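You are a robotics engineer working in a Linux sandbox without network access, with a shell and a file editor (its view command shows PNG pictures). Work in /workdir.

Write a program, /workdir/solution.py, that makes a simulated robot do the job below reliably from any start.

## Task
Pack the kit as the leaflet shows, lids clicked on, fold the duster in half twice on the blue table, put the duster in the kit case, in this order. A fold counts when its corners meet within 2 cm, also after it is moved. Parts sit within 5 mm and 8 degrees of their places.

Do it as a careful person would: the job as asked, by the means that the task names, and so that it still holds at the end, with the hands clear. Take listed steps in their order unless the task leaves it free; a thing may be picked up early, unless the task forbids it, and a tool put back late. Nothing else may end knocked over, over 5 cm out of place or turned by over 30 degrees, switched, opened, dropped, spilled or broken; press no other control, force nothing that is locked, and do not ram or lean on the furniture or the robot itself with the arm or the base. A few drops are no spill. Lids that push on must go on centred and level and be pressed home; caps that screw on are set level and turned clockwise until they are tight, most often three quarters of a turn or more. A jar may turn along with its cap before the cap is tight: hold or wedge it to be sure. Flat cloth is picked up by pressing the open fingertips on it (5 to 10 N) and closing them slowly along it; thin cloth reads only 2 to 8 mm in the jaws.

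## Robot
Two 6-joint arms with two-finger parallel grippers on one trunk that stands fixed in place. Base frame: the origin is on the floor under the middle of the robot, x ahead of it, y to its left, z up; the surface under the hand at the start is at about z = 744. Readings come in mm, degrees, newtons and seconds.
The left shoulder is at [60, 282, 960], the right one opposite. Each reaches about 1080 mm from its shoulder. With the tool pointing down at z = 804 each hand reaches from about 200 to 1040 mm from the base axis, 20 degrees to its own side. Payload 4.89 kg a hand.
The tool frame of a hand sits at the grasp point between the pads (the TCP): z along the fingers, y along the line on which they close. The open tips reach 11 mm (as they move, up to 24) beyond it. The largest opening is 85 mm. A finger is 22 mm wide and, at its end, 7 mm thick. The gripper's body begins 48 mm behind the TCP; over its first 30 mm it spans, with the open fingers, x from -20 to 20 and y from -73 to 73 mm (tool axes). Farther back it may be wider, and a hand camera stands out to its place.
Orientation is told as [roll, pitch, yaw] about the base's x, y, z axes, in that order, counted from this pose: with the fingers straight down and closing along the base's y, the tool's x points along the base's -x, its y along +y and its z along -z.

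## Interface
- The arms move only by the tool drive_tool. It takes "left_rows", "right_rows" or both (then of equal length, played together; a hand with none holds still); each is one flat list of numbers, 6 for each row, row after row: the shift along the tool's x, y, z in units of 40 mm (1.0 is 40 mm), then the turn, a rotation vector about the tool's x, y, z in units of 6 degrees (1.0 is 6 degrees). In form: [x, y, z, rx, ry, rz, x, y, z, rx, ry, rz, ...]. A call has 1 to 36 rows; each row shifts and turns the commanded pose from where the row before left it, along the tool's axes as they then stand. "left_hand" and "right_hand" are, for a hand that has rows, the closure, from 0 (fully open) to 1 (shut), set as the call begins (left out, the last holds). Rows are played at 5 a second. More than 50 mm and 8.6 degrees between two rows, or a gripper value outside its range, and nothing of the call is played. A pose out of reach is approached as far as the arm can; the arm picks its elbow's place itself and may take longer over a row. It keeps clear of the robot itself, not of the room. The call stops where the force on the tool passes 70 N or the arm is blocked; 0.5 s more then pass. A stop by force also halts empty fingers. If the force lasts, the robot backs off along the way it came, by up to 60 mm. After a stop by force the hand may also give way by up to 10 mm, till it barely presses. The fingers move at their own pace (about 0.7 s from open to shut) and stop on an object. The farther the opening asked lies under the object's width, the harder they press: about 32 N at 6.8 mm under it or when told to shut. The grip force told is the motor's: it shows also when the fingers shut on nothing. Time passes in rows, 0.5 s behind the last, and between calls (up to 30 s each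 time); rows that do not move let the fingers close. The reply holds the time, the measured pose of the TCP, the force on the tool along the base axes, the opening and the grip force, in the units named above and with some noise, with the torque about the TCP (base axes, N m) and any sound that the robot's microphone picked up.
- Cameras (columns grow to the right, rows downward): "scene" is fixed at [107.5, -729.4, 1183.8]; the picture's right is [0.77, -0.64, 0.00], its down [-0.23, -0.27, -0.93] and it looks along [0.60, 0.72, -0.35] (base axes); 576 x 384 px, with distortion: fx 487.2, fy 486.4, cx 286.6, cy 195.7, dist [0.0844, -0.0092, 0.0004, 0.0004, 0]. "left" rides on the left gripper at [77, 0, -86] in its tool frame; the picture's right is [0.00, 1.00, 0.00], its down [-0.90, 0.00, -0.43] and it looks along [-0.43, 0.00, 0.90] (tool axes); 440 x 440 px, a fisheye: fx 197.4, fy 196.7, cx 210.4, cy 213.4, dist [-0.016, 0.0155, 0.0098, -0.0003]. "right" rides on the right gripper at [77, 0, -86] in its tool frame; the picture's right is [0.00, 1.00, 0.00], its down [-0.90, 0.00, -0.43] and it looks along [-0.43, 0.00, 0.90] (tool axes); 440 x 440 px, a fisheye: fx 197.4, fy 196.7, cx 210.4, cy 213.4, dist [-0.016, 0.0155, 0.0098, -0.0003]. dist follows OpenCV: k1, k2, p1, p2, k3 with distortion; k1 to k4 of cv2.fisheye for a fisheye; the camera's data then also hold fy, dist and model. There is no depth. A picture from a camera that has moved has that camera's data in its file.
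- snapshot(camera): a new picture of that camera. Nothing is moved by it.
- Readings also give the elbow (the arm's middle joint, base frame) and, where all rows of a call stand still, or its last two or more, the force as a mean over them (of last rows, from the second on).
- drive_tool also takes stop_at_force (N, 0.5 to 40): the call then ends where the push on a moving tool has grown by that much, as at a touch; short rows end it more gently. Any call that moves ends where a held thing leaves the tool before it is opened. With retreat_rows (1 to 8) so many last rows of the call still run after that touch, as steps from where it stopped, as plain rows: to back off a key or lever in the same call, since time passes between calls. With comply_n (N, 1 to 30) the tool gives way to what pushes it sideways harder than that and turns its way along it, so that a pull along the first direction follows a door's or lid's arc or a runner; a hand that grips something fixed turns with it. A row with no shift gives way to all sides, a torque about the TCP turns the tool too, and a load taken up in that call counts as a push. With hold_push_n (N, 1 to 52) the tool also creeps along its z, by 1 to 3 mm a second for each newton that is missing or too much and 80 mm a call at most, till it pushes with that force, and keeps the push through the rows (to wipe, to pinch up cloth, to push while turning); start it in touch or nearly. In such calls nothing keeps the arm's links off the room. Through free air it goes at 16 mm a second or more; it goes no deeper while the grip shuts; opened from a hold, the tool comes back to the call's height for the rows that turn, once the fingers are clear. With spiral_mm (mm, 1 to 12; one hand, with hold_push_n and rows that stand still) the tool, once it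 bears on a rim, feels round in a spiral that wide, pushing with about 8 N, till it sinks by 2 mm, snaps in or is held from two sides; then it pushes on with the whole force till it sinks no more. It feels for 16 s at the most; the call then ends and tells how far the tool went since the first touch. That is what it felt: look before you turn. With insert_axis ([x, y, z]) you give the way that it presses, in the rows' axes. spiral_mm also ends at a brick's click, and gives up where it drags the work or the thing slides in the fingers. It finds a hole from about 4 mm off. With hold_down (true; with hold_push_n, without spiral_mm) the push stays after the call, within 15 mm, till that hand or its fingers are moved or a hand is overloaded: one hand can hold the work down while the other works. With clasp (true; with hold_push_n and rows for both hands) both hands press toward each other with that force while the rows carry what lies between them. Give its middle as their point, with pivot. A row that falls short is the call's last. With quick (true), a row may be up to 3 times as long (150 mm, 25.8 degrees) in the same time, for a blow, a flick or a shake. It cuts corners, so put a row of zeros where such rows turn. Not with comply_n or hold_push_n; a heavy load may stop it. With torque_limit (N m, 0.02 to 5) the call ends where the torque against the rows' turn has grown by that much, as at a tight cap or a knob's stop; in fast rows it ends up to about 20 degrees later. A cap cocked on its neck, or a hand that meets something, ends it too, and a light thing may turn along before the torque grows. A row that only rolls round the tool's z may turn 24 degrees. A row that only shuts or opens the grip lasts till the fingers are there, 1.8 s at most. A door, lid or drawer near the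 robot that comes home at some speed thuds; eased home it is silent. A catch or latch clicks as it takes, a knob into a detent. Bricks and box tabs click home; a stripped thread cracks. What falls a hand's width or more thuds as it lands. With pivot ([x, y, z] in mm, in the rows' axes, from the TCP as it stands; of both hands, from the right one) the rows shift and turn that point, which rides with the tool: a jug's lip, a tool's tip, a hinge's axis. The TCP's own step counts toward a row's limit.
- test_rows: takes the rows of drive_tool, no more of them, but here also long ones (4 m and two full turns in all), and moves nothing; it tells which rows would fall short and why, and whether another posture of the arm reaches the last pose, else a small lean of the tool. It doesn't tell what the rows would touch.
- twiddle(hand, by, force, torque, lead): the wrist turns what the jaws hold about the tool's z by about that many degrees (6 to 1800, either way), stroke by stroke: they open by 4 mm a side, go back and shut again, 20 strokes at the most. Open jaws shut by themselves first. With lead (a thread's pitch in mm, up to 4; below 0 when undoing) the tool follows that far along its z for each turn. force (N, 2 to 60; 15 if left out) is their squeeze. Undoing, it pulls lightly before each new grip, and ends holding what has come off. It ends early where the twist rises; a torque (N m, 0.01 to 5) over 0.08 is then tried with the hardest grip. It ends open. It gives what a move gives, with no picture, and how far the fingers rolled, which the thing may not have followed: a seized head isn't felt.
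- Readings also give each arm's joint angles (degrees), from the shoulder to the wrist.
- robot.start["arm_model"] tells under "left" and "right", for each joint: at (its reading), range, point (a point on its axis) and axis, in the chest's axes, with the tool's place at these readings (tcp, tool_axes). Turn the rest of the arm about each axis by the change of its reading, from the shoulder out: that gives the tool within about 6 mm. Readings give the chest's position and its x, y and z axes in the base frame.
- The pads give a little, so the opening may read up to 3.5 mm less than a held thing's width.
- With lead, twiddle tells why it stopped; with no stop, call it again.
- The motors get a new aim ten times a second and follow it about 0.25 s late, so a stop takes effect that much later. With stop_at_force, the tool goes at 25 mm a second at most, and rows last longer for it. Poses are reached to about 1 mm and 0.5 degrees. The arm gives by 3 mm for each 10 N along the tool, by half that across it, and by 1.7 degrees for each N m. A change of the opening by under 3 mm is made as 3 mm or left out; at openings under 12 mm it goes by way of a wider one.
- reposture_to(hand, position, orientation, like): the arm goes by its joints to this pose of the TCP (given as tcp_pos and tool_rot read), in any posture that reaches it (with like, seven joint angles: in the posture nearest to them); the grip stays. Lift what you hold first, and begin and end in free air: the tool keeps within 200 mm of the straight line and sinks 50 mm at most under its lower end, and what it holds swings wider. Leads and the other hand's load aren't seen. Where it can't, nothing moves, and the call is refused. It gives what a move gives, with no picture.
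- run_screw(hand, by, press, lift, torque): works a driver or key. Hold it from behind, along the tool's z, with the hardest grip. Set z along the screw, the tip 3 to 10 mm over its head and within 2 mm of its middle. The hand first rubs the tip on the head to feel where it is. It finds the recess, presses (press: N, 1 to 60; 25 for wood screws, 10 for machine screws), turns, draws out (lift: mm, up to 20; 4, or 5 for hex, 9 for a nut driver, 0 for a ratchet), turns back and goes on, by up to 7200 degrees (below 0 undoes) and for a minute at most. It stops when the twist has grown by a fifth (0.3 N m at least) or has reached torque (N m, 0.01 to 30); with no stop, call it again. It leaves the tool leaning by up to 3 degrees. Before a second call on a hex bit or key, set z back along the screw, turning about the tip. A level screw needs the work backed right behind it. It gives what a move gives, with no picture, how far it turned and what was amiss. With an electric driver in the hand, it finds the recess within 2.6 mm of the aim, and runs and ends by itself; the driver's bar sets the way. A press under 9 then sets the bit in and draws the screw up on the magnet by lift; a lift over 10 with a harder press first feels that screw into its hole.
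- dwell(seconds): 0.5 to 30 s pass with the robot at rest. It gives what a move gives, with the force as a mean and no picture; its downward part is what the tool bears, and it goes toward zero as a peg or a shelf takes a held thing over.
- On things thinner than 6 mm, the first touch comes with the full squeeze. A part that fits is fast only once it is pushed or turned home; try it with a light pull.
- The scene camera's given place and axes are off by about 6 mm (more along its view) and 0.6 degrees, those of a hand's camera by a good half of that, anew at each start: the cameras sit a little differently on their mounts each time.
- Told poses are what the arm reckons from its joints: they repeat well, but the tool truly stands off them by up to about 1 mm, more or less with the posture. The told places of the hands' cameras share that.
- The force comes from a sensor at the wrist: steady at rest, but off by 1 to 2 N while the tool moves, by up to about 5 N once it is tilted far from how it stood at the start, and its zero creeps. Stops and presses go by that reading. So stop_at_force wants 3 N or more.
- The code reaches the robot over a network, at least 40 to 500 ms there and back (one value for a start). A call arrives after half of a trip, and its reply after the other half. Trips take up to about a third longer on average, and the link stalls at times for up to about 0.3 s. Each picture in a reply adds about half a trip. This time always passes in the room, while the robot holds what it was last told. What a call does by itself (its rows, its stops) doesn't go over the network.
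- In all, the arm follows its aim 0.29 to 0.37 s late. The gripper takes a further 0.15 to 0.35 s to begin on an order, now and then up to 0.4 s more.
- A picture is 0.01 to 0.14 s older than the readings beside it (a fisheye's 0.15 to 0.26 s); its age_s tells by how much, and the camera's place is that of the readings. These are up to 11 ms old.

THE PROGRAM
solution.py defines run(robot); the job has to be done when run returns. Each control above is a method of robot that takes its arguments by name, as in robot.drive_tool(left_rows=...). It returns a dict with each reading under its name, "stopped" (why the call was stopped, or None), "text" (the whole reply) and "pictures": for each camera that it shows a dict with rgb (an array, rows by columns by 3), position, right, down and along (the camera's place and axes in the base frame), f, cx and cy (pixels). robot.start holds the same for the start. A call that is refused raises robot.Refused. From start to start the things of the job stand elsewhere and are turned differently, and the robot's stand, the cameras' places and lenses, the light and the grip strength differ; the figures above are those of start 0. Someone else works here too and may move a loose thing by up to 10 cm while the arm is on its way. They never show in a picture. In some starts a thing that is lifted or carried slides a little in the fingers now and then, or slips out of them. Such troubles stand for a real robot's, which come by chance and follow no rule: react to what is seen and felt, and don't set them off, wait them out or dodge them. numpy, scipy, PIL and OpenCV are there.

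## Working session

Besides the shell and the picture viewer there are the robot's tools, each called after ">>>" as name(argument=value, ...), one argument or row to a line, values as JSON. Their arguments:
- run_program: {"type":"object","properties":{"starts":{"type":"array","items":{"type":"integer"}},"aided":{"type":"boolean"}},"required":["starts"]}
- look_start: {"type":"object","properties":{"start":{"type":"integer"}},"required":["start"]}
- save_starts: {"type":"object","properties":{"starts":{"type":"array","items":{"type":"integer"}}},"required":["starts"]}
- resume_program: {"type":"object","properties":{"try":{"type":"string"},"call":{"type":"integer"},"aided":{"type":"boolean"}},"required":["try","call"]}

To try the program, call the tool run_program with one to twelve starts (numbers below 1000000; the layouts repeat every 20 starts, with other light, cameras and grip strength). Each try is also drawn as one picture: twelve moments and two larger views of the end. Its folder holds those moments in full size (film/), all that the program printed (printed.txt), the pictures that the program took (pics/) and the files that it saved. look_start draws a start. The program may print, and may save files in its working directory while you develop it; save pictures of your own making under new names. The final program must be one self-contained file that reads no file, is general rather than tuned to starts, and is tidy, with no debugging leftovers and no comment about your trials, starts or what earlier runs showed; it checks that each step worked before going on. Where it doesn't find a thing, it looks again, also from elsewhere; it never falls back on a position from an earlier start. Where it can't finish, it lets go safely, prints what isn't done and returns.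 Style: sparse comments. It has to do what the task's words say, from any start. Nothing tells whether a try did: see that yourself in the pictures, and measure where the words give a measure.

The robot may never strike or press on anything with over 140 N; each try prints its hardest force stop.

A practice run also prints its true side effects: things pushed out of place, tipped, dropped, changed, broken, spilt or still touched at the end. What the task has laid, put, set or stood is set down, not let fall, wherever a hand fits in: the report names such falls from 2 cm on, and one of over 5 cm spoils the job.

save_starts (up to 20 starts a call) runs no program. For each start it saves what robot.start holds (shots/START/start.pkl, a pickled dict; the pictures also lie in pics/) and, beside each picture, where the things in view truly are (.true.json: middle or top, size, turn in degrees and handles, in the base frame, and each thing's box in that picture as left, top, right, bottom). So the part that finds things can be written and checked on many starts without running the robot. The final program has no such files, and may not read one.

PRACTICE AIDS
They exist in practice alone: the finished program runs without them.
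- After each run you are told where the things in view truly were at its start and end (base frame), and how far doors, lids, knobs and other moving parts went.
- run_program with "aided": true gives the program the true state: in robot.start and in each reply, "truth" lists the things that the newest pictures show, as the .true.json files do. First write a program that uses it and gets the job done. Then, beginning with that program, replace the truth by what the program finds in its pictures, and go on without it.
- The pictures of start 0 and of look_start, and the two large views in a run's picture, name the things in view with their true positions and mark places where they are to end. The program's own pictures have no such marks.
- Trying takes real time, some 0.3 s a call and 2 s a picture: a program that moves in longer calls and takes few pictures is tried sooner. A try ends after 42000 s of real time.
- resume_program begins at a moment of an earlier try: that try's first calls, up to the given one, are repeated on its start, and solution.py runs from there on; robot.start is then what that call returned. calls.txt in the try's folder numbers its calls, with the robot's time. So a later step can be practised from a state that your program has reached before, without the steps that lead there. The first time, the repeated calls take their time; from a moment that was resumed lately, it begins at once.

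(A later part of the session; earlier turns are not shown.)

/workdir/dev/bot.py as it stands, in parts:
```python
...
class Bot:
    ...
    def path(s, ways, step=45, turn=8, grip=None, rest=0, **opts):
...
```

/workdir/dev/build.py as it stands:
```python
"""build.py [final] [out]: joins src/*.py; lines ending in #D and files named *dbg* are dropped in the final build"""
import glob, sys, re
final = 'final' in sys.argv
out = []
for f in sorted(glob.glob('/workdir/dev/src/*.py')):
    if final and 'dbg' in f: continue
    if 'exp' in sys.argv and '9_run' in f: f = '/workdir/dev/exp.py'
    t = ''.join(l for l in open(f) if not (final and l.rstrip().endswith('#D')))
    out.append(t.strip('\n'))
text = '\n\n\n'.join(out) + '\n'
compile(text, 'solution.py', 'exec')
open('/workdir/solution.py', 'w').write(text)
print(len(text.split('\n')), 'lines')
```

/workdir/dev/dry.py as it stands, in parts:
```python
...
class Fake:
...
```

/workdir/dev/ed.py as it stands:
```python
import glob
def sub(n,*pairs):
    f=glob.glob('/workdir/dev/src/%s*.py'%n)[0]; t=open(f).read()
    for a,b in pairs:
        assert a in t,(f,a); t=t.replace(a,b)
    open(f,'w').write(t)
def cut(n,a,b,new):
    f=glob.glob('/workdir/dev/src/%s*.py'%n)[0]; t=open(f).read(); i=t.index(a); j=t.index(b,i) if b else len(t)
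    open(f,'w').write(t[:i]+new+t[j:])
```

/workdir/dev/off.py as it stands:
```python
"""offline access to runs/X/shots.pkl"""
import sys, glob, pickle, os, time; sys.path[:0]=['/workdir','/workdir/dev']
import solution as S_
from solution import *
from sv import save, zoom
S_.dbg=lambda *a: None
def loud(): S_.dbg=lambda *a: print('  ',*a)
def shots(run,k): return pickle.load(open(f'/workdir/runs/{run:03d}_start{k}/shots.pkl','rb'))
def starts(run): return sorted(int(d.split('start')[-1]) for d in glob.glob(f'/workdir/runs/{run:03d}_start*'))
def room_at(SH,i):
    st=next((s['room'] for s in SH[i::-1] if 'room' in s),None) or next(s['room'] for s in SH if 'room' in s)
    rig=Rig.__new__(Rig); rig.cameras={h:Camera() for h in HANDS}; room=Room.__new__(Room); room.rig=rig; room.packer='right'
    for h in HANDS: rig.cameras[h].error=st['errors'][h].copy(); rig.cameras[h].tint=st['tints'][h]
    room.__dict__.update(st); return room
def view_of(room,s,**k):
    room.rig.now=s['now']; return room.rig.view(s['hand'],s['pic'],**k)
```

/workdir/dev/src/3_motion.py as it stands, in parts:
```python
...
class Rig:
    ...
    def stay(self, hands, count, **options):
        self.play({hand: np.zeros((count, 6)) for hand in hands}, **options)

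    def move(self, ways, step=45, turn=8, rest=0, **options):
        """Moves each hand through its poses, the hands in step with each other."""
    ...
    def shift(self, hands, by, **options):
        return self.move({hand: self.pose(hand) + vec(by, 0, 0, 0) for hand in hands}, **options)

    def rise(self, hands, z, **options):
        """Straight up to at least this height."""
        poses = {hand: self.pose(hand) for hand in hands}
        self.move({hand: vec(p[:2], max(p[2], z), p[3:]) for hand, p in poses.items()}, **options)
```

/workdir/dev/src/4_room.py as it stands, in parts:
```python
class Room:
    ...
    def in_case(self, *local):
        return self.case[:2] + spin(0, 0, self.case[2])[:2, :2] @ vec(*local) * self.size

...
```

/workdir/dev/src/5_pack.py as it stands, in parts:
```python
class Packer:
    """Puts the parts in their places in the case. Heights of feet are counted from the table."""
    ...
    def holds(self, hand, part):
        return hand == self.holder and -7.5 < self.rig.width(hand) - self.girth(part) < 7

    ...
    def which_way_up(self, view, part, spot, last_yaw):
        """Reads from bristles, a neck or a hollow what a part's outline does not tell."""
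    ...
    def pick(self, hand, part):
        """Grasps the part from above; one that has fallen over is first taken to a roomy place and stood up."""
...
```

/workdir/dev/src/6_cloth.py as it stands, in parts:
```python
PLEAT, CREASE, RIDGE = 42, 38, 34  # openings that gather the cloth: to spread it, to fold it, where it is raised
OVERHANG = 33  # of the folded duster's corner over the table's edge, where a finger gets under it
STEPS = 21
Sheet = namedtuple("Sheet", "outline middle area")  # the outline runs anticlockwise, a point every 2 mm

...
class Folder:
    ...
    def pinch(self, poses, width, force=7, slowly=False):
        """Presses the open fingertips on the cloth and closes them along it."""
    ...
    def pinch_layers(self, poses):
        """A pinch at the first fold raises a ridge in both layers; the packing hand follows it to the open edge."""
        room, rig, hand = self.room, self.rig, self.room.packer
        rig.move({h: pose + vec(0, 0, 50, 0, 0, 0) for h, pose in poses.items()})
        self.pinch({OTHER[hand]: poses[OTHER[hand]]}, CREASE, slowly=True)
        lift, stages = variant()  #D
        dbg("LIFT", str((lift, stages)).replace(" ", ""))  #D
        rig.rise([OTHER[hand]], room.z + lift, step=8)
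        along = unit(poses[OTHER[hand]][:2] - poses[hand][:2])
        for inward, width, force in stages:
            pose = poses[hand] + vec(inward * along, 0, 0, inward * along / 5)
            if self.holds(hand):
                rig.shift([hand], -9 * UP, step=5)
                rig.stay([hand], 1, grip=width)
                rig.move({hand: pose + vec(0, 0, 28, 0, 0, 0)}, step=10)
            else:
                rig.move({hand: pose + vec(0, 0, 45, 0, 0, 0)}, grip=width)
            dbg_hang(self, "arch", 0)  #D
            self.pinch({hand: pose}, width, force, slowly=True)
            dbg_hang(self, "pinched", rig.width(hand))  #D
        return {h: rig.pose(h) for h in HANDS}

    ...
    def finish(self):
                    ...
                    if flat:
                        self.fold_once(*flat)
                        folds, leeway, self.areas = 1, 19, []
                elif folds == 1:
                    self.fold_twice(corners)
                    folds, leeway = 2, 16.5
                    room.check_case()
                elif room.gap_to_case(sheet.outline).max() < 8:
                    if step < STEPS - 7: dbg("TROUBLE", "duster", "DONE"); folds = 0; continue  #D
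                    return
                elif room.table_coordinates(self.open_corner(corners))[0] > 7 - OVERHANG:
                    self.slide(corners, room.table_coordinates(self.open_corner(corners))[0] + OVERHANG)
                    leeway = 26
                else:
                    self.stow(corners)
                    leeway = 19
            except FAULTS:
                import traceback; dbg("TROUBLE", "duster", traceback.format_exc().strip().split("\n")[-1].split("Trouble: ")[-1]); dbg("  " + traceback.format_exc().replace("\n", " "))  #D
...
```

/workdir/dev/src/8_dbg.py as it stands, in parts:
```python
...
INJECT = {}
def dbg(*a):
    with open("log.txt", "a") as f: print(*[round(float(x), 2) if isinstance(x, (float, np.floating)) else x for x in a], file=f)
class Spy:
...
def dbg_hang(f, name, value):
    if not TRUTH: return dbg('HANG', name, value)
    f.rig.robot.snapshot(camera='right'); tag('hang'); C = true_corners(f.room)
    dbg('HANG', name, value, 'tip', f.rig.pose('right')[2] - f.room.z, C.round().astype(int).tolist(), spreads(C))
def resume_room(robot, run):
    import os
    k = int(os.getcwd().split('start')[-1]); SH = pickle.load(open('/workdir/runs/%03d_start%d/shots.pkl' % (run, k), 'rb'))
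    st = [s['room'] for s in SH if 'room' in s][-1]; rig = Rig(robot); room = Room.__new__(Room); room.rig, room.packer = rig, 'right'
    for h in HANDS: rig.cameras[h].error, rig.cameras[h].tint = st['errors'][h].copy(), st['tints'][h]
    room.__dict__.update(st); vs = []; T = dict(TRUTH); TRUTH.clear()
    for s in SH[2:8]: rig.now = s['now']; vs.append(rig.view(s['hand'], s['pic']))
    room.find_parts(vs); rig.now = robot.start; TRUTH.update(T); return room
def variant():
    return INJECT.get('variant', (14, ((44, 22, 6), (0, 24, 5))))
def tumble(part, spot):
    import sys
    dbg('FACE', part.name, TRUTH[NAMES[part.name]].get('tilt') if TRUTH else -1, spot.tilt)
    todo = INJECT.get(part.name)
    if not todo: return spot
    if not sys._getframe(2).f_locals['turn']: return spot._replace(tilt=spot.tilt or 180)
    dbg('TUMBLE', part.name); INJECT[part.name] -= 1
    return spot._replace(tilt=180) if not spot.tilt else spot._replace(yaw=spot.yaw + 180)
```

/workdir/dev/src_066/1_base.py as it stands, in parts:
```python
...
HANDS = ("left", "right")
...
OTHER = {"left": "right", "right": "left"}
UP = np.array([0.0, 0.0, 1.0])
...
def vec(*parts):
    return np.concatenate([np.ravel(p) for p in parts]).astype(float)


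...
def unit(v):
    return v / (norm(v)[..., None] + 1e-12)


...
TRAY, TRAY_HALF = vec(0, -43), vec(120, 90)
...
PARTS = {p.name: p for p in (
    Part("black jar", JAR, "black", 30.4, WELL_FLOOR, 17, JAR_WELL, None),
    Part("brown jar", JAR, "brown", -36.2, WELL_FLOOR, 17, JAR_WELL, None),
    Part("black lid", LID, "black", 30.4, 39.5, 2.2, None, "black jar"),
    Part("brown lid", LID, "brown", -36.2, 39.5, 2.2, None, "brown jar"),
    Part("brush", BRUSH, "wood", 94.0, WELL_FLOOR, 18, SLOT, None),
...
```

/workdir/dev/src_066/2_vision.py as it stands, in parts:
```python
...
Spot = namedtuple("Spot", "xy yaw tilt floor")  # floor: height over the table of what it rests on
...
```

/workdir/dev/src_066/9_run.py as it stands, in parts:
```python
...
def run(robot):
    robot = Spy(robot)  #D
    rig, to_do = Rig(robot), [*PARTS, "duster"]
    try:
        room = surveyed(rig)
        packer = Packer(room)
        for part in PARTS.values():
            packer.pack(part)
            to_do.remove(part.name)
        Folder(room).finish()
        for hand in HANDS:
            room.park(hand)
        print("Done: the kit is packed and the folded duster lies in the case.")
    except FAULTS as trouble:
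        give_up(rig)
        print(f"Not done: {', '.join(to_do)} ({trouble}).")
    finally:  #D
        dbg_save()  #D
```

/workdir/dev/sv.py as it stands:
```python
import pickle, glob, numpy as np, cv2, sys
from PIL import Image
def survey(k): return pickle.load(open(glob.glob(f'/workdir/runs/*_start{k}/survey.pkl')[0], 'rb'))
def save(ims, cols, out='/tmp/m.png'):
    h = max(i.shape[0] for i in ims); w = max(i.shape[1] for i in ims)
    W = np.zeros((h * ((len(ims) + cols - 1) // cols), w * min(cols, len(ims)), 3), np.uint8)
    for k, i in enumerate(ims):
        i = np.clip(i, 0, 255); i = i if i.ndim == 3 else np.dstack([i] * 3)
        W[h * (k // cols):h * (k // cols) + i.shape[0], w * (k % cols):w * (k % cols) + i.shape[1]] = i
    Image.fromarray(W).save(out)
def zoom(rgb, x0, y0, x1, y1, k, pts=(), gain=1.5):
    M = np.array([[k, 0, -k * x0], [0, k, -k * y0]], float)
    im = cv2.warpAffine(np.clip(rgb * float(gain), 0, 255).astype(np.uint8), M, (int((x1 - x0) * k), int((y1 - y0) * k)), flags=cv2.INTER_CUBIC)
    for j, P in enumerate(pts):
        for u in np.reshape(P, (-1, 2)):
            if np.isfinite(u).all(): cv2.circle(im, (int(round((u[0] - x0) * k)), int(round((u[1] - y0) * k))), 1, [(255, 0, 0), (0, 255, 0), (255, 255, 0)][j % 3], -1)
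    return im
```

View /tmp/m.png

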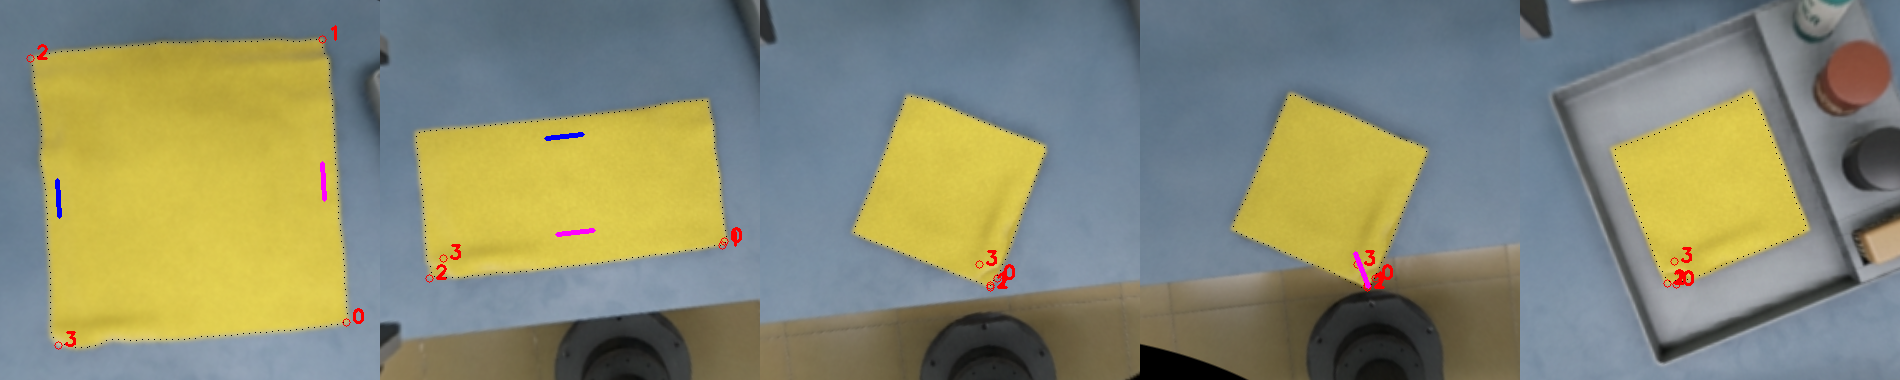

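```bash
cd /workdir; cat dev/st.py; cat dev/shp.py; python3 dev/st.py 57 62 63 65 | cut -c1-150
```

```text
"""st.py RUN.. : the corners in the clasp (across, depth from the fingertips), bottom layer first"""
import glob,re,sys,pickle,numpy as np
from scipy.spatial.transform import Rotation
from scipy.spatial.distance import pdist
for d in sorted(sum([glob.glob('/workdir/runs/%03d_*'%int(r)) for r in sys.argv[1:]],[])):
    L=open(d+'/log.txt').read().split('\n'); SH=None; o=[]
    for i,l in enumerate(L):
        if l.startswith(('HANG clasped','HANG up','HANG laid')):
            SH=SH or pickle.load(open(d+'/shots.pkl','rb')); s=SH[int(L[i-1].split()[0][1:])]; n=s['now']
            R=Rotation.from_euler('xyz',n['right_tool_rot'],degrees=True).as_matrix()@np.diag([-1,1,-1]); C=np.array(s['T']['duster']['own_corners'])
            if l[5]=='c':
                c0=np.array(eval(re.search(r'\[\[.*\]\]',[x for x in L[:i] if x.startswith('SHEET')][-1])[0])); order=np.argsort(c0[:,2]); o=[d[14:].replace('_start','/'),'d%d z%d'%(c0[:,0].min(),c0[:,2].min())]
            q=((C-n['right_tcp_pos'])@R)[order]
            if l[5]!='u': o.append(l[5]+' '+' '.join('%d,%d'%(x,24.6-z) for x,y,z in q)+' w%.1f'%n['right_gripper_width'])
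        elif l.startswith('SHEET') and o:
            c=np.array(eval(re.search(r'\[\[.*\]\]',l)[0])); print(*o,'=> %d flat %d adj %d z%s'%(pdist(c).max(),pdist(c[:,:2]).max(),np.linalg.norm(c-np.roll(c,1,0),axis=1).max(),c[order,2]),sep=' | '); o=[]
"""shp.py FOLDS RUN.. : outline features against the true corner gaps"""
import glob,re,sys
F=sys.argv[1]; rows=[]
for d in sorted(sum([glob.glob('/workdir/runs/%03d_*'%int(r)) for r in sys.argv[2:]],[])):
    L=open(d+'/log.txt').read().split('\n'); plan=None
    for i,l in enumerate(L):
        if l.startswith('PLAN'): plan=l.split()[1]
        if l.startswith('TROUBLE'): plan=None
        if l.startswith('SHAPE '+F[0]):
            s=L[i-1]; dd=sorted(int(x) for x in re.findall(r'\d\d:(\d+)',s))
            n=[[round(float(x),1) for x in g.split()] for g in re.findall(r'\[([^\[\]]*?)\]',l)]; ln=float(l.split()[-1]); W=[ln/2,ln/2,ln*(3-int(F[0]))/2,ln*(3-int(F[0]))/2]
            if dd and plan==('stow' if F=='2s' else 'fold'): rows.append((dd[1] if F=='1' else dd[-1],d[14:].replace('_start','/')+'/'+s.split()[1],'area %.1f'%(100*int(s.split()[3])/W[0]/W[2]-100),'sides',[round(x-w) for x,w in zip(sorted(n[0]),W)],'miss',round(max(n[2])),'ex',[round(x-w) for x,w in zip(n[3],W[1:3])]))
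            plan=None
for r in sorted(rows): print(*[str(x).replace(', ',',') for x in r])
057/102 | d-23 z1 | c -2,13 11,7 -2,17 8,15 w4.8 | l -7,14 7,7 -7,18 10,15 w3.9 | => 18 flat 16 adj 16 z[ 7  7 12 17]
057/103 | d-27 z-1 | c -1,15 10,9 -1,19 -4,21 w5.2 | l 1,14 6,11 2,18 0,19 w4.8 | => 8 flat 7 adj 8 z[ 8  6  9 11]
057/121 | d-24 z-2 | c 7,24 0,23 0,29 5,28 w4.0 | l 3,23 -3,22 4,28 9,28 w4.0 | => 17 flat 15 adj 14 z[ 6  8 11 16]
057/86 | d-30 z-9 | c 4,9 0,19 -2,20 2,21 w4.9 | l 0,9 0,20 0,21 8,21 w4.5 | => 11 flat 10 adj 10 z[ 5  9  9 12]
057/89 | d-27 z-1 | c 8,12 0,18 -1,23 -3,24 w4.3 | l 7,12 0,17 0,23 -3,23 w4.1 | => 11 flat 7 adj 11 z[ 6 11 14 15]
057/90 | d-24 z-4 | c -9,13 0,19 -1,18 20,3 w4.4 | l -7,16 0,20 0,17 54,-44 w4.0 | => 102 flat 102 adj 101 z[ 7  9 11  5]
057/91 | d-26 z-7 | c 6,14 0,20 -6,20 3,22 w4.3 | l 4,14 0,20 -5,20 4,22 w4.0 | => 13 flat 13 adj 11 z[ 4  5  8 13]
057/92 | d-25 z-4 | c 9,12 0,15 -1,22 1,23 w4.0 | l 7,11 0,14 0,22 3,23 w4.0 | => 7 flat 6 adj 7 z[ 5  8  9 11]
062/104 | d-28 z3 | c 7,13 -1,19 -1,24 5,18 w4.4 | l 6,13 -3,18 -1,24 7,18 w3.9 | => 12 flat 11 adj 12 z[ 9 12 13 18]
062/105 | d-25 z1 | c 1,16 7,13 0,21 4,19 w4.4 | l -4,17 2,14 4,21 8,18 w4.0 | => 17 flat 12 adj 14 z[ 8  8 10 20]
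062/106 | d-31 z-4 | c 6,13 -1,18 -2,22 2,21 w4.0 | l 2,13 -3,18 -4,23 6,21 w4.0 | => 12 flat 11 adj 11 z[ 5  9 11 12]
062/106 | d-28 z-7 | c 4,15 -2,18 -2,22 7,16 w4.0 | l 0,15 -7,18 4,23 12,16 w4.0 | => 21 flat 18 adj 18 z[ 5  6 10 17]
062/107 | d-25 z-2 | c 4,12 -2,18 0,19 1,20 w4.1 | l 0,12 0,19 0,19 4,21 w4.1 | => 10 flat 8 adj 9 z[ 5  7 10 13]
062/108 | d-27 z-3 | c 4,16 3,21 -3,20 1,24 w4.1 | l 3,16 3,20 -2,20 3,24 w4.1 | => 7 flat 7 adj 7 z[ 8  9 11 14]
062/108 | d-28 z-2 | c 5,16 -2,20 -1,25 5,23 w4.1 | l 5,16 -1,20 -1,25 7,24 w4.1 | => 11 flat 11 adj 11 z[ 7 10 12 13]
062/110 | d-24 z-6 | c 3,18 -1,20 7,14 1,22 w4.0 | l 2,19 -1,19 6,14 1,21 w4.0 | => 9 flat 9 adj 9 z[ 5  6  4 10]
062/111 | d-24 z0 | c 9,12 -3,18 -9,16 -4,19 w4.4 | l 7,12 -3,18 -10,18 -3,19 w3.6 | => 19 flat 19 adj 14 z[ 6  9 10 12]
062/112 | d-22 z-2 | c 9,11 2,13 0,18 1,18 w4.2 | l 8,11 0,13 0,20 1,20 w3.4 | => 10 flat 10 adj 8 z[ 7  9  9 12]
062/113 | d-23 z-1 | c 11,10 -2,14 -3,17 0,18 w4.3 | l 10,11 -2,13 -4,16 0,18 w4.0 | => 13 flat 12 adj 12 z[ 5 10 12 13]
062/114 | d-27 z-2 | c 3,12 -5,17 -1,22 3,20 w4.0 | l 2,12 -3,17 0,21 4,20 w4.0 | => 11 flat 8 adj 11 z[ 6 13 15 17]
062/115 | d-25 z-1 | c 0,23 -2,18 7,14 4,20 w6.0 | l -2,23 -7,18 4,14 5,18 w4.0 | => 13 flat 13 adj 11 z[ 7  8  6 12]
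063/117 | d-28 z-4 | c 6,7 0,24 -6,13 9,14 w4.0 | l 5,7 0,21 -8,14 10,14 w3.7 | => 17 flat 17 adj 13 z[ 6  9  8 12]
063/119 | d-27 z-1 | c 5,11 -3,14 -1,19 6,16 w3.9 | l 4,11 -1,15 2,19 6,16 w3.6 | => 19 flat 10 adj 17 z[ 6 18 24 22]
063/125 | d-24 z-3 | c 9,11 -6,16 -6,19 -1,22 w3.6 | l 9,12 -7,16 -7,18 0,22 w3.6 | => 11 flat 11 adj 11 z[ 8  9 10 12]
063/127 | d-27 z-3 | c -4,18 0,23 5,12 5,17 w4.0 | l -5,17 0,21 4,13 6,17 w4.0 | => 17 flat 15 adj 15 z[ 7  8  7 16]
063/141 | d-28 z-9 | c -9,18 -10,25 -2,20 4,31 w5.2 | l -9,18 -4,26 -9,20 10,31 w4.8 | => 23 flat 22 adj 19 z[10 15 10 15]
065/116 | d-25 z-6 | c 7,13 2,19 -1,21 1,23 w6.5 | l 7,14 3,19 -1,22 1,23 w4.4 | => 9 flat 8 adj 9 z[ 4  7  8 13]
065/122 | d-28 z-1 | c 0,15 8,11 -3,18 -1,19 w4.0 | l -2,16 7,11 -6,19 0,19 w3.6 | => 10 flat 8 adj 10 z[ 6  6  7 14]
065/124 | d-26 z-1 | c 9,11 0,17 0,22 -6,1 w6.4 | l 9,11 1,17 2,21 -5,1 w4.4 | => 23 flat 23 adj 23 z[ 6  9 12 12]
065/126 | d-30 z-7 | c 6,14 2,20 -2,22 0,22 w6.5 | l 1,14 4,19 2,21 5,23 w4.3 | => 8 flat 6 adj 8 z[ 6  8  9 13]
065/126 | d-24 z-1 | c 4,14 3,18 -3,15 2,20 w4.7 | l 0,14 3,18 0,17 8,20 w4.3 | => 15 flat 7 adj 15 z[ 8 10 11 23]
065/128 | d-25 z0 | c -1,20 1,19 11,12 -1,20 w4.0 | l -8,20 -4,19 6,13 1,19 w4.0 | => 12 flat 10 adj 12 z[ 8  7  7 15]
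065/130 | d-28 z-9 | c 3,16 2,22 -6,23 0,25 w4.4 | l 2,16 2,22 -6,23 0,25 w4.0 | => 11 flat 9 adj 11 z[ 4  5  8 15]
065/131 | d-26 z-1 | c 11,11 -2,15 -1,19 -5,19 w4.1 | l 9,11 -1,15 -2,20 -3,18 w3.5 | => 11 flat 10 adj 11 z[ 6  7  8 11]
065/134 | d-26 z-2 | c 10,12 -3,19 -3,23 -2,21 w4.4 | l 8,12 -4,19 -1,23 0,21 w3.9 | => 17 flat 10 adj 17 z[ 6 11 18 21]
065/143 | d-23 z-1 | c 8,12 -2,16 6,15 2,18 w6.5 | l 6,13 1,16 5,17 4,18 w4.0 | => 7 flat 6 adj 7 z[ 7 10  9 12]
065/143 | d-24 z4 | c 7,14 4,16 0,19 4,19 w6.1 | l 4,15 4,17 0,18 7,19 w4.8 | => 8 flat 8 adj 8 z[11 14 14 14]
065/161 | d-29 z-8 | c -7,18 -8,24 -13,21 -4,28 w4.3 | l -10,18 -9,24 -10,21 0,28 w3.9 | => 17 flat 15 adj 17 z[ 6  7 10 17]
```

```bash
cd /workdir; cat > /tmp/v.py <<'EOF'
import sys; sys.path.insert(0,'/workdir/dev')
from off import *
ims=[]
for run,k in ((65,124),(65,143)):
    SH=shots(run,k); L=open(f'/workdir/runs/{run:03d}_start{k}/log.txt').read().split('\n'); row=[]
    for name in ('HANG arch','HANG hang','HANG clasped'):
        idx=[int(L[i-1].split()[0][1:]) for i,l in enumerate(L) if l.startswith(name)]
        row.append(np.asarray(SH[idx[0]]['pic']['rgb']))
    ims.append(np.hstack(row))
cv2.imwrite('/tmp/m.png',cv2.resize(np.vstack(ims),None,fx=1.3,fy=1.3,interpolation=cv2.INTER_CUBIC)[...,::-1])
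EOF
python3 /tmp/v.py
```

```text
(no output)
```

View /tmp/m.png

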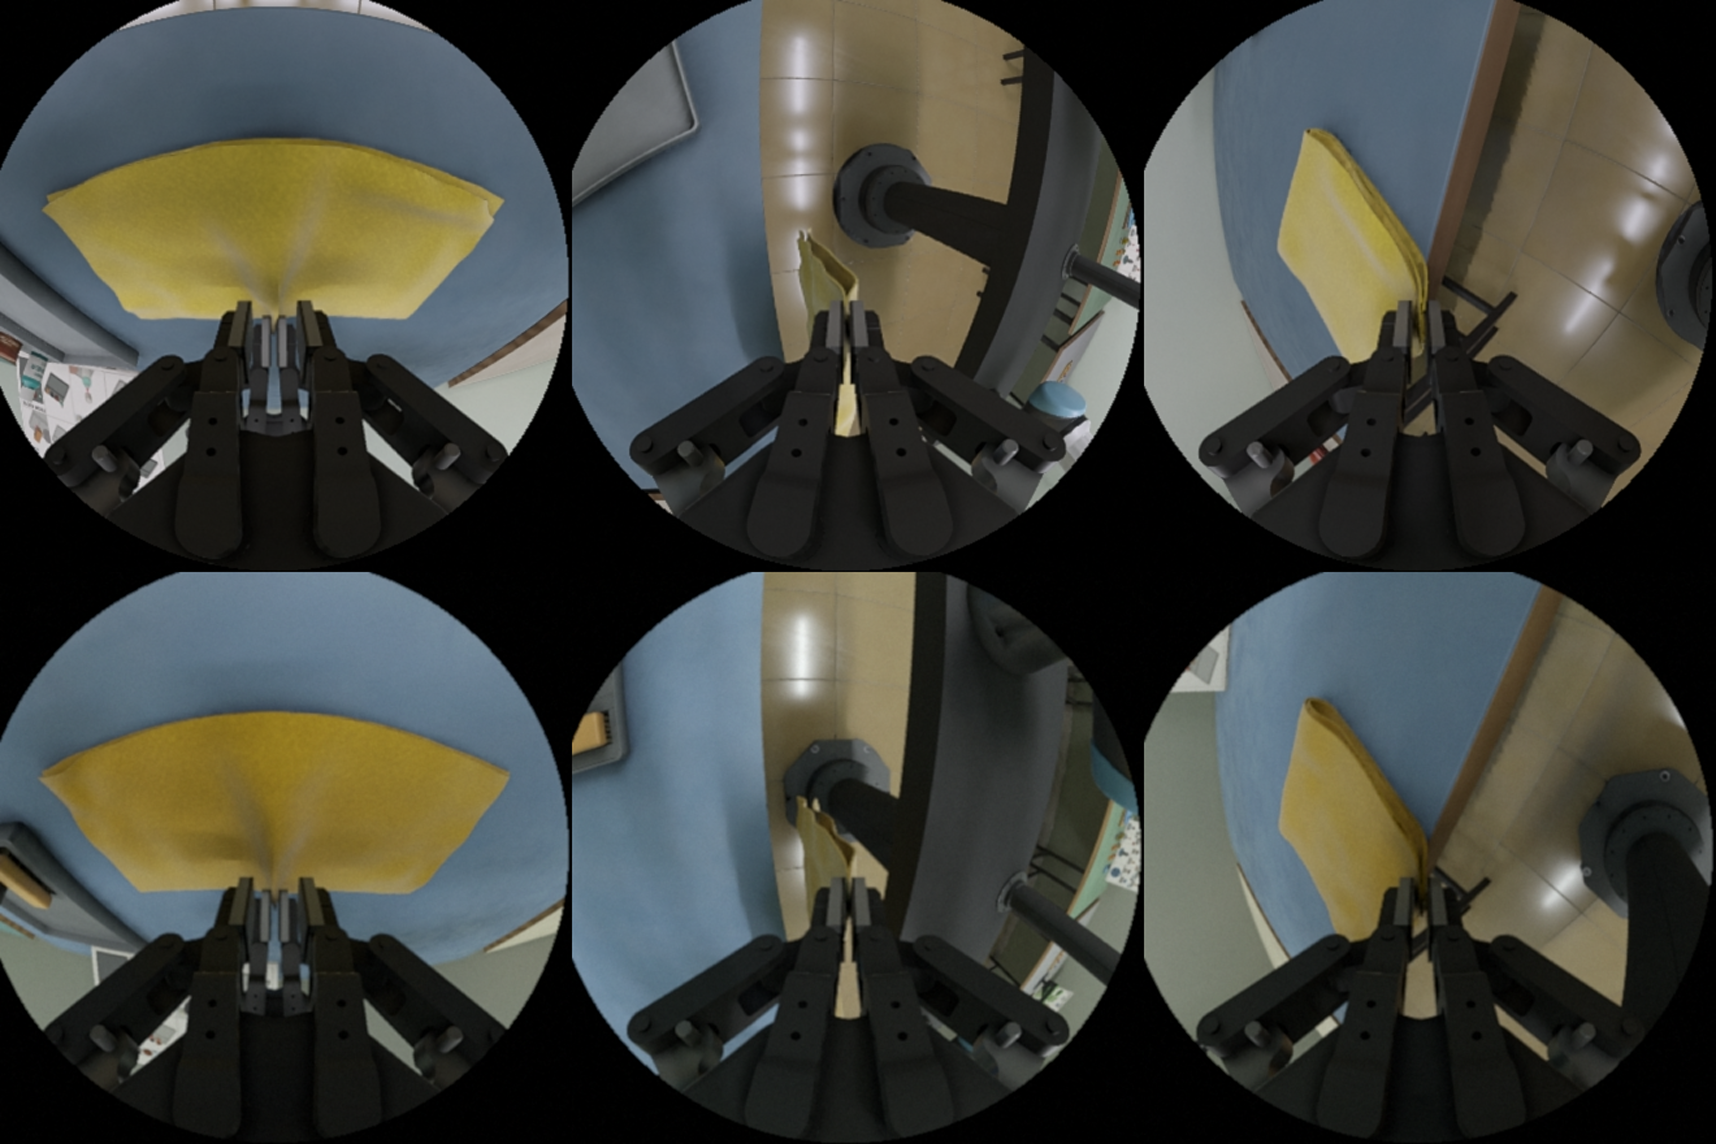

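```bash
cd /workdir; for d in runs/065_*; do echo -n "${d:14}: "; grep -E '^(HANG pinched|SHAPE 2|SHEET|LIFT)' $d/log.txt | awk '/^LIFT/{f=1;printf "| "} /^HANG pinched/{printf "%s ",$3} /^SHEET/{if(f){m=0;for(i=1;i<=NF;i++) if($i~/^[0-9][0-9]:/){v=substr($i,4)+0; if(v>m)m=v}; printf "=> %d ",m; f=0}}'; echo; done; python3 dev/f3.py 65 | cut -c1-170; python3 dev/shp.py 2s 57 62 63 65 | cut -c1-100
```

```text
116: | 4.4 6.5 => 8 
122: | 4.0 4.4 => 12 | 2.0 2.8 => 95 
124: | 6.8 4.4 => 25 
126: | 4.0 5.9 => 8 | 4.0 4.0 => 13 
128: | 6.5 4.0 => 12 | 6.1 4.4 => 16 
130: | 3.6 4.8 => 13 
131: | 4.1 2.7 => 31 | 4.3 4.3 => 17 
132: 
134: | 7.3 4.4 => 15 
135: 
143: | 4.4 6.1 => 9 | 4.0 4.8 => 7 
161: | 3.5 3.5 => 11 
7 065/143/17 (14,((44,22,6),(0,24,5))) R f1   4   4 w [3.6, 4.8] hang   0   4   6 -10 along  -2   0   4  -2 across   1   0  -1  -1 z   4   5   6   9
8 065/116/4 (14,((44,22,6),(0,24,5))) R f1   4   4 w [5.1, 6.5] hang   0   4   2  -7 along  -4   1   2   1 across   3   1  -4   0 z   0   1   2   7
8 065/126/5 (14,((44,22,6),(0,24,5))) R f1   3   3 w [4.0, 5.9] hang   1   4   4  -8 along  -4   0   4  -1 across   2   2  -2  -2 z   1   3   3   6
9 065/143/6 (14,((44,22,6),(0,24,5))) R f1   2   7 w [5.1, 6.1] hang   0   4   5  -8 along  -3  -1   4   0 across   3   2  -4  -2 z   2   3   3   6
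11 065/161/5 (14,((44,22,6),(0,24,5))) R f1   4   6 w [2.7, 3.5] hang   3   3   5 -11 along   0  -1   5  -4 across  -1   3  -3   0 z   2   4   4  10
12 065/122/5 (14,((44,22,6),(0,24,5))) R f1   3   7 w [4.8, 4.4] hang  -1   2   3  -3 along  -6   1   5   0 across   4   0  -1  -4 z   1   1   2   8
12 065/128/5 (14,((44,22,6),(0,24,5))) R f1   5   5 w [3.2, 4.0] hang  -3   3   2  -3 along  -7   2   4   1 across   4   2  -1  -5 z   5   5   5   8
13 065/126/16 (14,((44,22,6),(0,24,5))) R f1   3  11 w [5.9, 4.0] hang   4   4   4 -12 along  -2   0   4  -2 across   2   2  -2  -1 z   2   4   5  15
13 065/130/4 (14,((44,22,6),(0,24,5))) R f1   3   8 w [4.4, 4.8] hang  -1   2   4  -6 along  -5  -1   5   0 across   3   4  -5  -2 z   0   1   3   7
15 065/134/17 (14,((44,22,6),(0,24,5))) R f1   8   8 w [3.6, 4.4] hang  -2   5   2  -4 along  -6   3   5  -2 across   7  -2   0  -6 z   2   6   7   9
16 065/128/18 (14,((44,22,6),(0,24,5))) R f1   2   6 w [4.8, 4.4] hang   3   6   6 -14 along  -3   5   6  -9 across   2  -1  -3   2 z   3   5   6  10
17 065/131/14 (14,((44,22,6),(0,24,5))) R f1   3   4 w [4.3, 4.3] hang  -3   2   2   0 along  -8   1   4   3 across   7  -1   0  -5 z   0   1   3   4
25 065/124/6 (14,((44,22,6),(0,24,5))) R f1   9  24 w [3.6, 4.4] hang  -2   7   6 -11 along  -3   6   8 -10 across   7   3   4 -14 z   2   4   6   7
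31 065/131/8 (14,((44,22,6),(0,24,5))) R f1   2   7 w [4.1, 2.7] hang  -6   6   4  -4 along -12   7   4   0 across  14 -11  -1  -2 z   0   1   3   5
95 065/122/13 (14,((44,22,6),(0,24,5))) R f1   3   5 w [2.8, 2.8] hang -29  25  26 -23 along -35  24  25 -14 across  46 -29 -29  12 z   1   4   6   1
7 057/92/7 area 2.6 sides [0,2,2,4] miss 6 ex [3,5]
7 062/108/8 area 1.7 sides [-2,1,2,5] miss 5 ex [4,5]
7 065/143/9 area 0.7 sides [0,0,1,1] miss 4 ex [3,4]
8 057/103/9 area 2.8 sides [1,1,3,5] miss 6 ex [3,6]
8 065/126/8 area 0.6 sides [-2,0,1,3] miss 6 ex [1,4]
8 065/143/20 area 0.9 sides [0,0,1,2] miss 4 ex [3,4]
9 062/110/8 area 1.6 sides [-2,1,3,4] miss 6 ex [5,5]
9 065/116/7 area 1.5 sides [-1,1,1,4] miss 4 ex [3,5]
10 062/107/8 area 1.2 sides [0,0,2,3] miss 5 ex [3,4]
10 062/112/19 area 2.9 sides [0,1,1,7] miss 6 ex [4,7]
11 057/86/8 area 3.4 sides [1,3,3,4] miss 5 ex [5,5]
11 057/89/10 area 1.9 sides [1,2,2,2] miss 5 ex [4,4]
11 062/106/9 area 3.2 sides [1,2,3,4] miss 4 ex [3,6]
11 062/108/16 area 1.5 sides [0,1,1,3] miss 6 ex [4,5]
11 062/114/14 area 1.8 sides [-1,2,2,4] miss 6 ex [3,5]
11 063/125/17 area 3.5 sides [0,3,3,5] miss 9 ex [5,6]
11 065/122/8 area 2.3 sides [1,2,3,3] miss 6 ex [4,4]
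11 065/130/8 area 3.1 sides [1,1,2,7] miss 7 ex [3,7]
11 065/131/17 area 3.5 sides [1,2,2,6] miss 7 ex [4,7]
12 062/104/9 area 2.8 sides [0,0,2,7] miss 6 ex [2,8]
12 065/128/8 area 1.5 sides [0,1,2,2] miss 4 ex [3,4]
13 057/91/9 area 4.0 sides [-3,1,8,8] miss 8 ex [7,8]
13 062/113/9 area 2.5 sides [0,2,4,4] miss 8 ex [5,5]
13 062/115/9 area 1.6 sides [-1,1,2,4] miss 7 ex [2,5]
16 057/121/13 area 1.8 sides [-1,2,2,4] miss 5 ex [3,4]
16 062/105/8 area 2.0 sides [0,2,2,4] miss 6 ex [3,5]
16 065/126/19 area 0.5 sides [0,1,1,1] miss 4 ex [2,3]
17 063/127/13 area 2.3 sides [0,0,3,6] miss 6 ex [2,7]
17 065/134/20 area 2.3 sides [-1,1,2,7] miss 6 ex [2,7]
17 065/161/8 area 1.2 sides [-2,1,1,10] miss 16 ex [2,13]
18 063/117/22 area 2.4 sides [-1,0,4,6] miss 6 ex [2,7]
19 057/102/9 area 7.4 sides [-1,4,6,15] miss 9 ex [5,16]
19 062/111/12 area 2.9 sides [-7,0,8,12] miss 13 ex [7,11]
19 063/119/23 area 0.2 sides [-4,-1,2,5] miss 5 ex [0,5]
21 062/106/18 area 1.6 sides [0,0,3,3] miss 6 ex [2,6]
22 063/141/20 area 2.3 sides [1,1,2,4] miss 7 ex [4,5]
23 065/124/9 area 3.2 sides [1,1,4,5] miss 6 ex [2,6]
102 057/90/13 area 3.8 sides [-9,-2,10,19] miss 18 ex [7,33]
```

```bash
cd /workdir/dev; cat > /tmp/e.py <<'EOF'
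import sys; sys.path.insert(0,'/workdir/dev')
from ed import *
sub('6',('''PLEAT, CREASE, RIDGE = 42, 38, 34  # openings that gather the cloth: to spread it, to fold it, where it is raised''','''PLEAT, CREASE = 42, 38  # openings that gather the cloth: to spread it, to fold it'''),
('STEPS = 21\n','STEPS = 60\nSTEPS = 18  #D\n'),
('''                    if step < STEPS - 7: dbg("TROUBLE", "duster", "DONE"); folds = 0; continue  #D
''','''                    if step < STEPS - 9: dbg("TROUBLE", "duster", "DONE"); folds = 0; continue  #D
'''))
cut('6','        lift, stages = variant()  #D','        return {h: rig.pose(h) for h in HANDS}','''        dbg("LIFT", "walk")  #D
        rig.rise([OTHER[hand]], room.z + 14, step=8)
        along = unit(poses[OTHER[hand]][:2] - poses[hand][:2])
        for inward, tries in ((44, ((22, 6), (26, 9))), (0, ((24, 5), (26, 8)))):
            pose = poses[hand] + vec(inward * along, 0, 0, inward * along / 5)
            for width, force in tries:
                if self.holds(hand):
                    rig.shift([hand], -9 * UP, step=5)
                    rig.stay([hand], 1, grip=width)
                    rig.move({hand: pose + vec(0, 0, 28, 0, 0, 0)}, step=10)
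                else:
                    rig.move({hand: pose + vec(0, 0, 45, 0, 0, 0)}, grip=width)
                dbg_hang(self, "arch", 0)  #D
                self.pinch({hand: pose}, width, force, slowly=True)
                dbg_hang(self, "pinched", rig.width(hand))  #D
                if rig.width(hand) > 3.1:  # both layers
                    break
''')
cut('8','def variant','def tumble','')
sub('9',('''    robot = Spy(robot)  #D
''','''    robot = Spy(robot)  #D
    import os; INJECT.update([{'black jar': 1}, {'brush': 2}, {'brown lid': 1}, {'cap': 1}][int(os.getcwd().split('start')[-1]) % 4])  #D
'''))
EOF
python3 /tmp/e.py; python3 build.py; cat dry.py
```

```text
1835 lines
"""dry.py RUN K SHEET.. : runs solution.run on a kinematic stand-in that replays the given 'sheet' pictures (catches exceptions only)"""
import sys, os; sys.path[:0]=['/workdir']
import solution as S; from solution import *
run_,k=int(sys.argv[1]),int(sys.argv[2]); SH=pickle.load(open('/workdir/runs/%03d_start%d/shots.pkl'%(run_,k),'rb'))
sheets=[s for s in SH if s['tag']=='sheet']; seq=[sheets[int(a)] for a in sys.argv[3:]]
d='/tmp/dry_start%d'%k; os.makedirs(d,exist_ok=True); os.chdir(d); open('log.txt','w')
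class Fake:
    Refused=RuntimeError
    def __init__(s): s.start=s.r=dict(seq[0]['now'],text='',stopped=None); s.cur=seq[0]
    def dwell(s,**k): return s.r
    def snapshot(s,camera):
        if sys._getframe(3).f_code.co_name=='look' and seq: s.cur=seq.pop(0)
        return dict(pictures={camera:s.cur['pic']},truth=list(s.cur['T'].values()))
    def drive_tool(s,**k):
        r=s.r=dict(s.r,stopped=None,text=''); touch='stop_at_force' in k
        for h in HANDS:
            if h+'_rows' not in k: continue
            rows=np.reshape(k[h+'_rows'],(-1,6)); assert len(rows)<=36 and norm(rows[:,:3]).max()<1.25*(1+2*k.get('quick',0)) and norm(rows[:,3:]).max()<1.433*(1+2*k.get('quick',0)),rows
            p=vec(r[h+'_tcp_pos']); F=np.diag([-1.,1,-1]); R=Rotation.from_euler('xyz',r[h+'_tool_rot'],degrees=True).as_matrix()@F
            for q in rows[:6 if touch else None]: p=p+R@q[:3]*40; R=R@spin(q[3:]*6)
            r[h+'_tcp_pos']=p.round(1).tolist(); r[h+'_tool_rot']=Rotation.from_matrix(R@F).as_euler('xyz',degrees=True).round(1).tolist()
            if h+'_hand' in k: r[h+'_gripper_width']=max(85*(1-k[h+"_hand"]),5.5)
            r[h+'_force']=r[h+'_mean force']=[0,0,k.get('hold_push_n',0)]
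        r['time']+=len(rows)/5+.8
        if touch: r.update(stopped='touch',text='as was asked')
        return r
S.run(Fake()); os.system('grep -c . log.txt; grep TROUBLE log.txt | head -5; grep -E "^    [0-9]" log.txt | tail -1 | cut -c1-20')
```

```bash
cd /workdir; sed -e '$d' dev/dry.py > /tmp/dry2.py; cat >> /tmp/dry2.py <<'EOF'
import time
robot=Spy(Fake()); room=resume_room(robot,run_); room.packed=['black jar','bottle']; P=Packer(room)
P.sight=lambda view,part,spot,within: spot
P.which_way_up=lambda view,part,spot,y: (Packer.which_way_up(P,view,part,spot,y),spot)[1]
P.holds=lambda h,p: True
P.seize=lambda h,p,g,short=3: P.rig.move({h:g})
for name,tilt in (('cap',180),('brush',90),('brown lid',180),('brown jar',90)):
    t=time.time(); room.spots[name]=Spot(room.in_case(TRAY),30,tilt,4.0); P.pick('right',PARTS[name]); print(name,room.spots[name],room.case,round(time.time()-t,1))
EOF
python3 /tmp/dry2.py 46 85 0
```

```text
cap Spot(xy=array([585.65, 135.23]), yaw=np.float64(127.0840477969613), tilt=0, floor=0.0) [ 731.89 -321.5    94.94] 0.9
brush Spot(xy=array([ 800.04, -553.73]), yaw=np.float64(70.13734190981529), tilt=0, floor=0.0) [ 731.89 -321.5    94.94] 0.4
brown lid Spot(xy=array([ 650.7 , -580.67]), yaw=np.float64(64.12723696822667), tilt=0, floor=0.0) [ 731.89 -321.5    94.94] 0.6
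brown jar Spot(xy=array([652.54,  69.76]), yaw=np.float64(120.14984500900668), tilt=0, floor=0.0) [ 731.89 -321.5    94.94] 0.5
```

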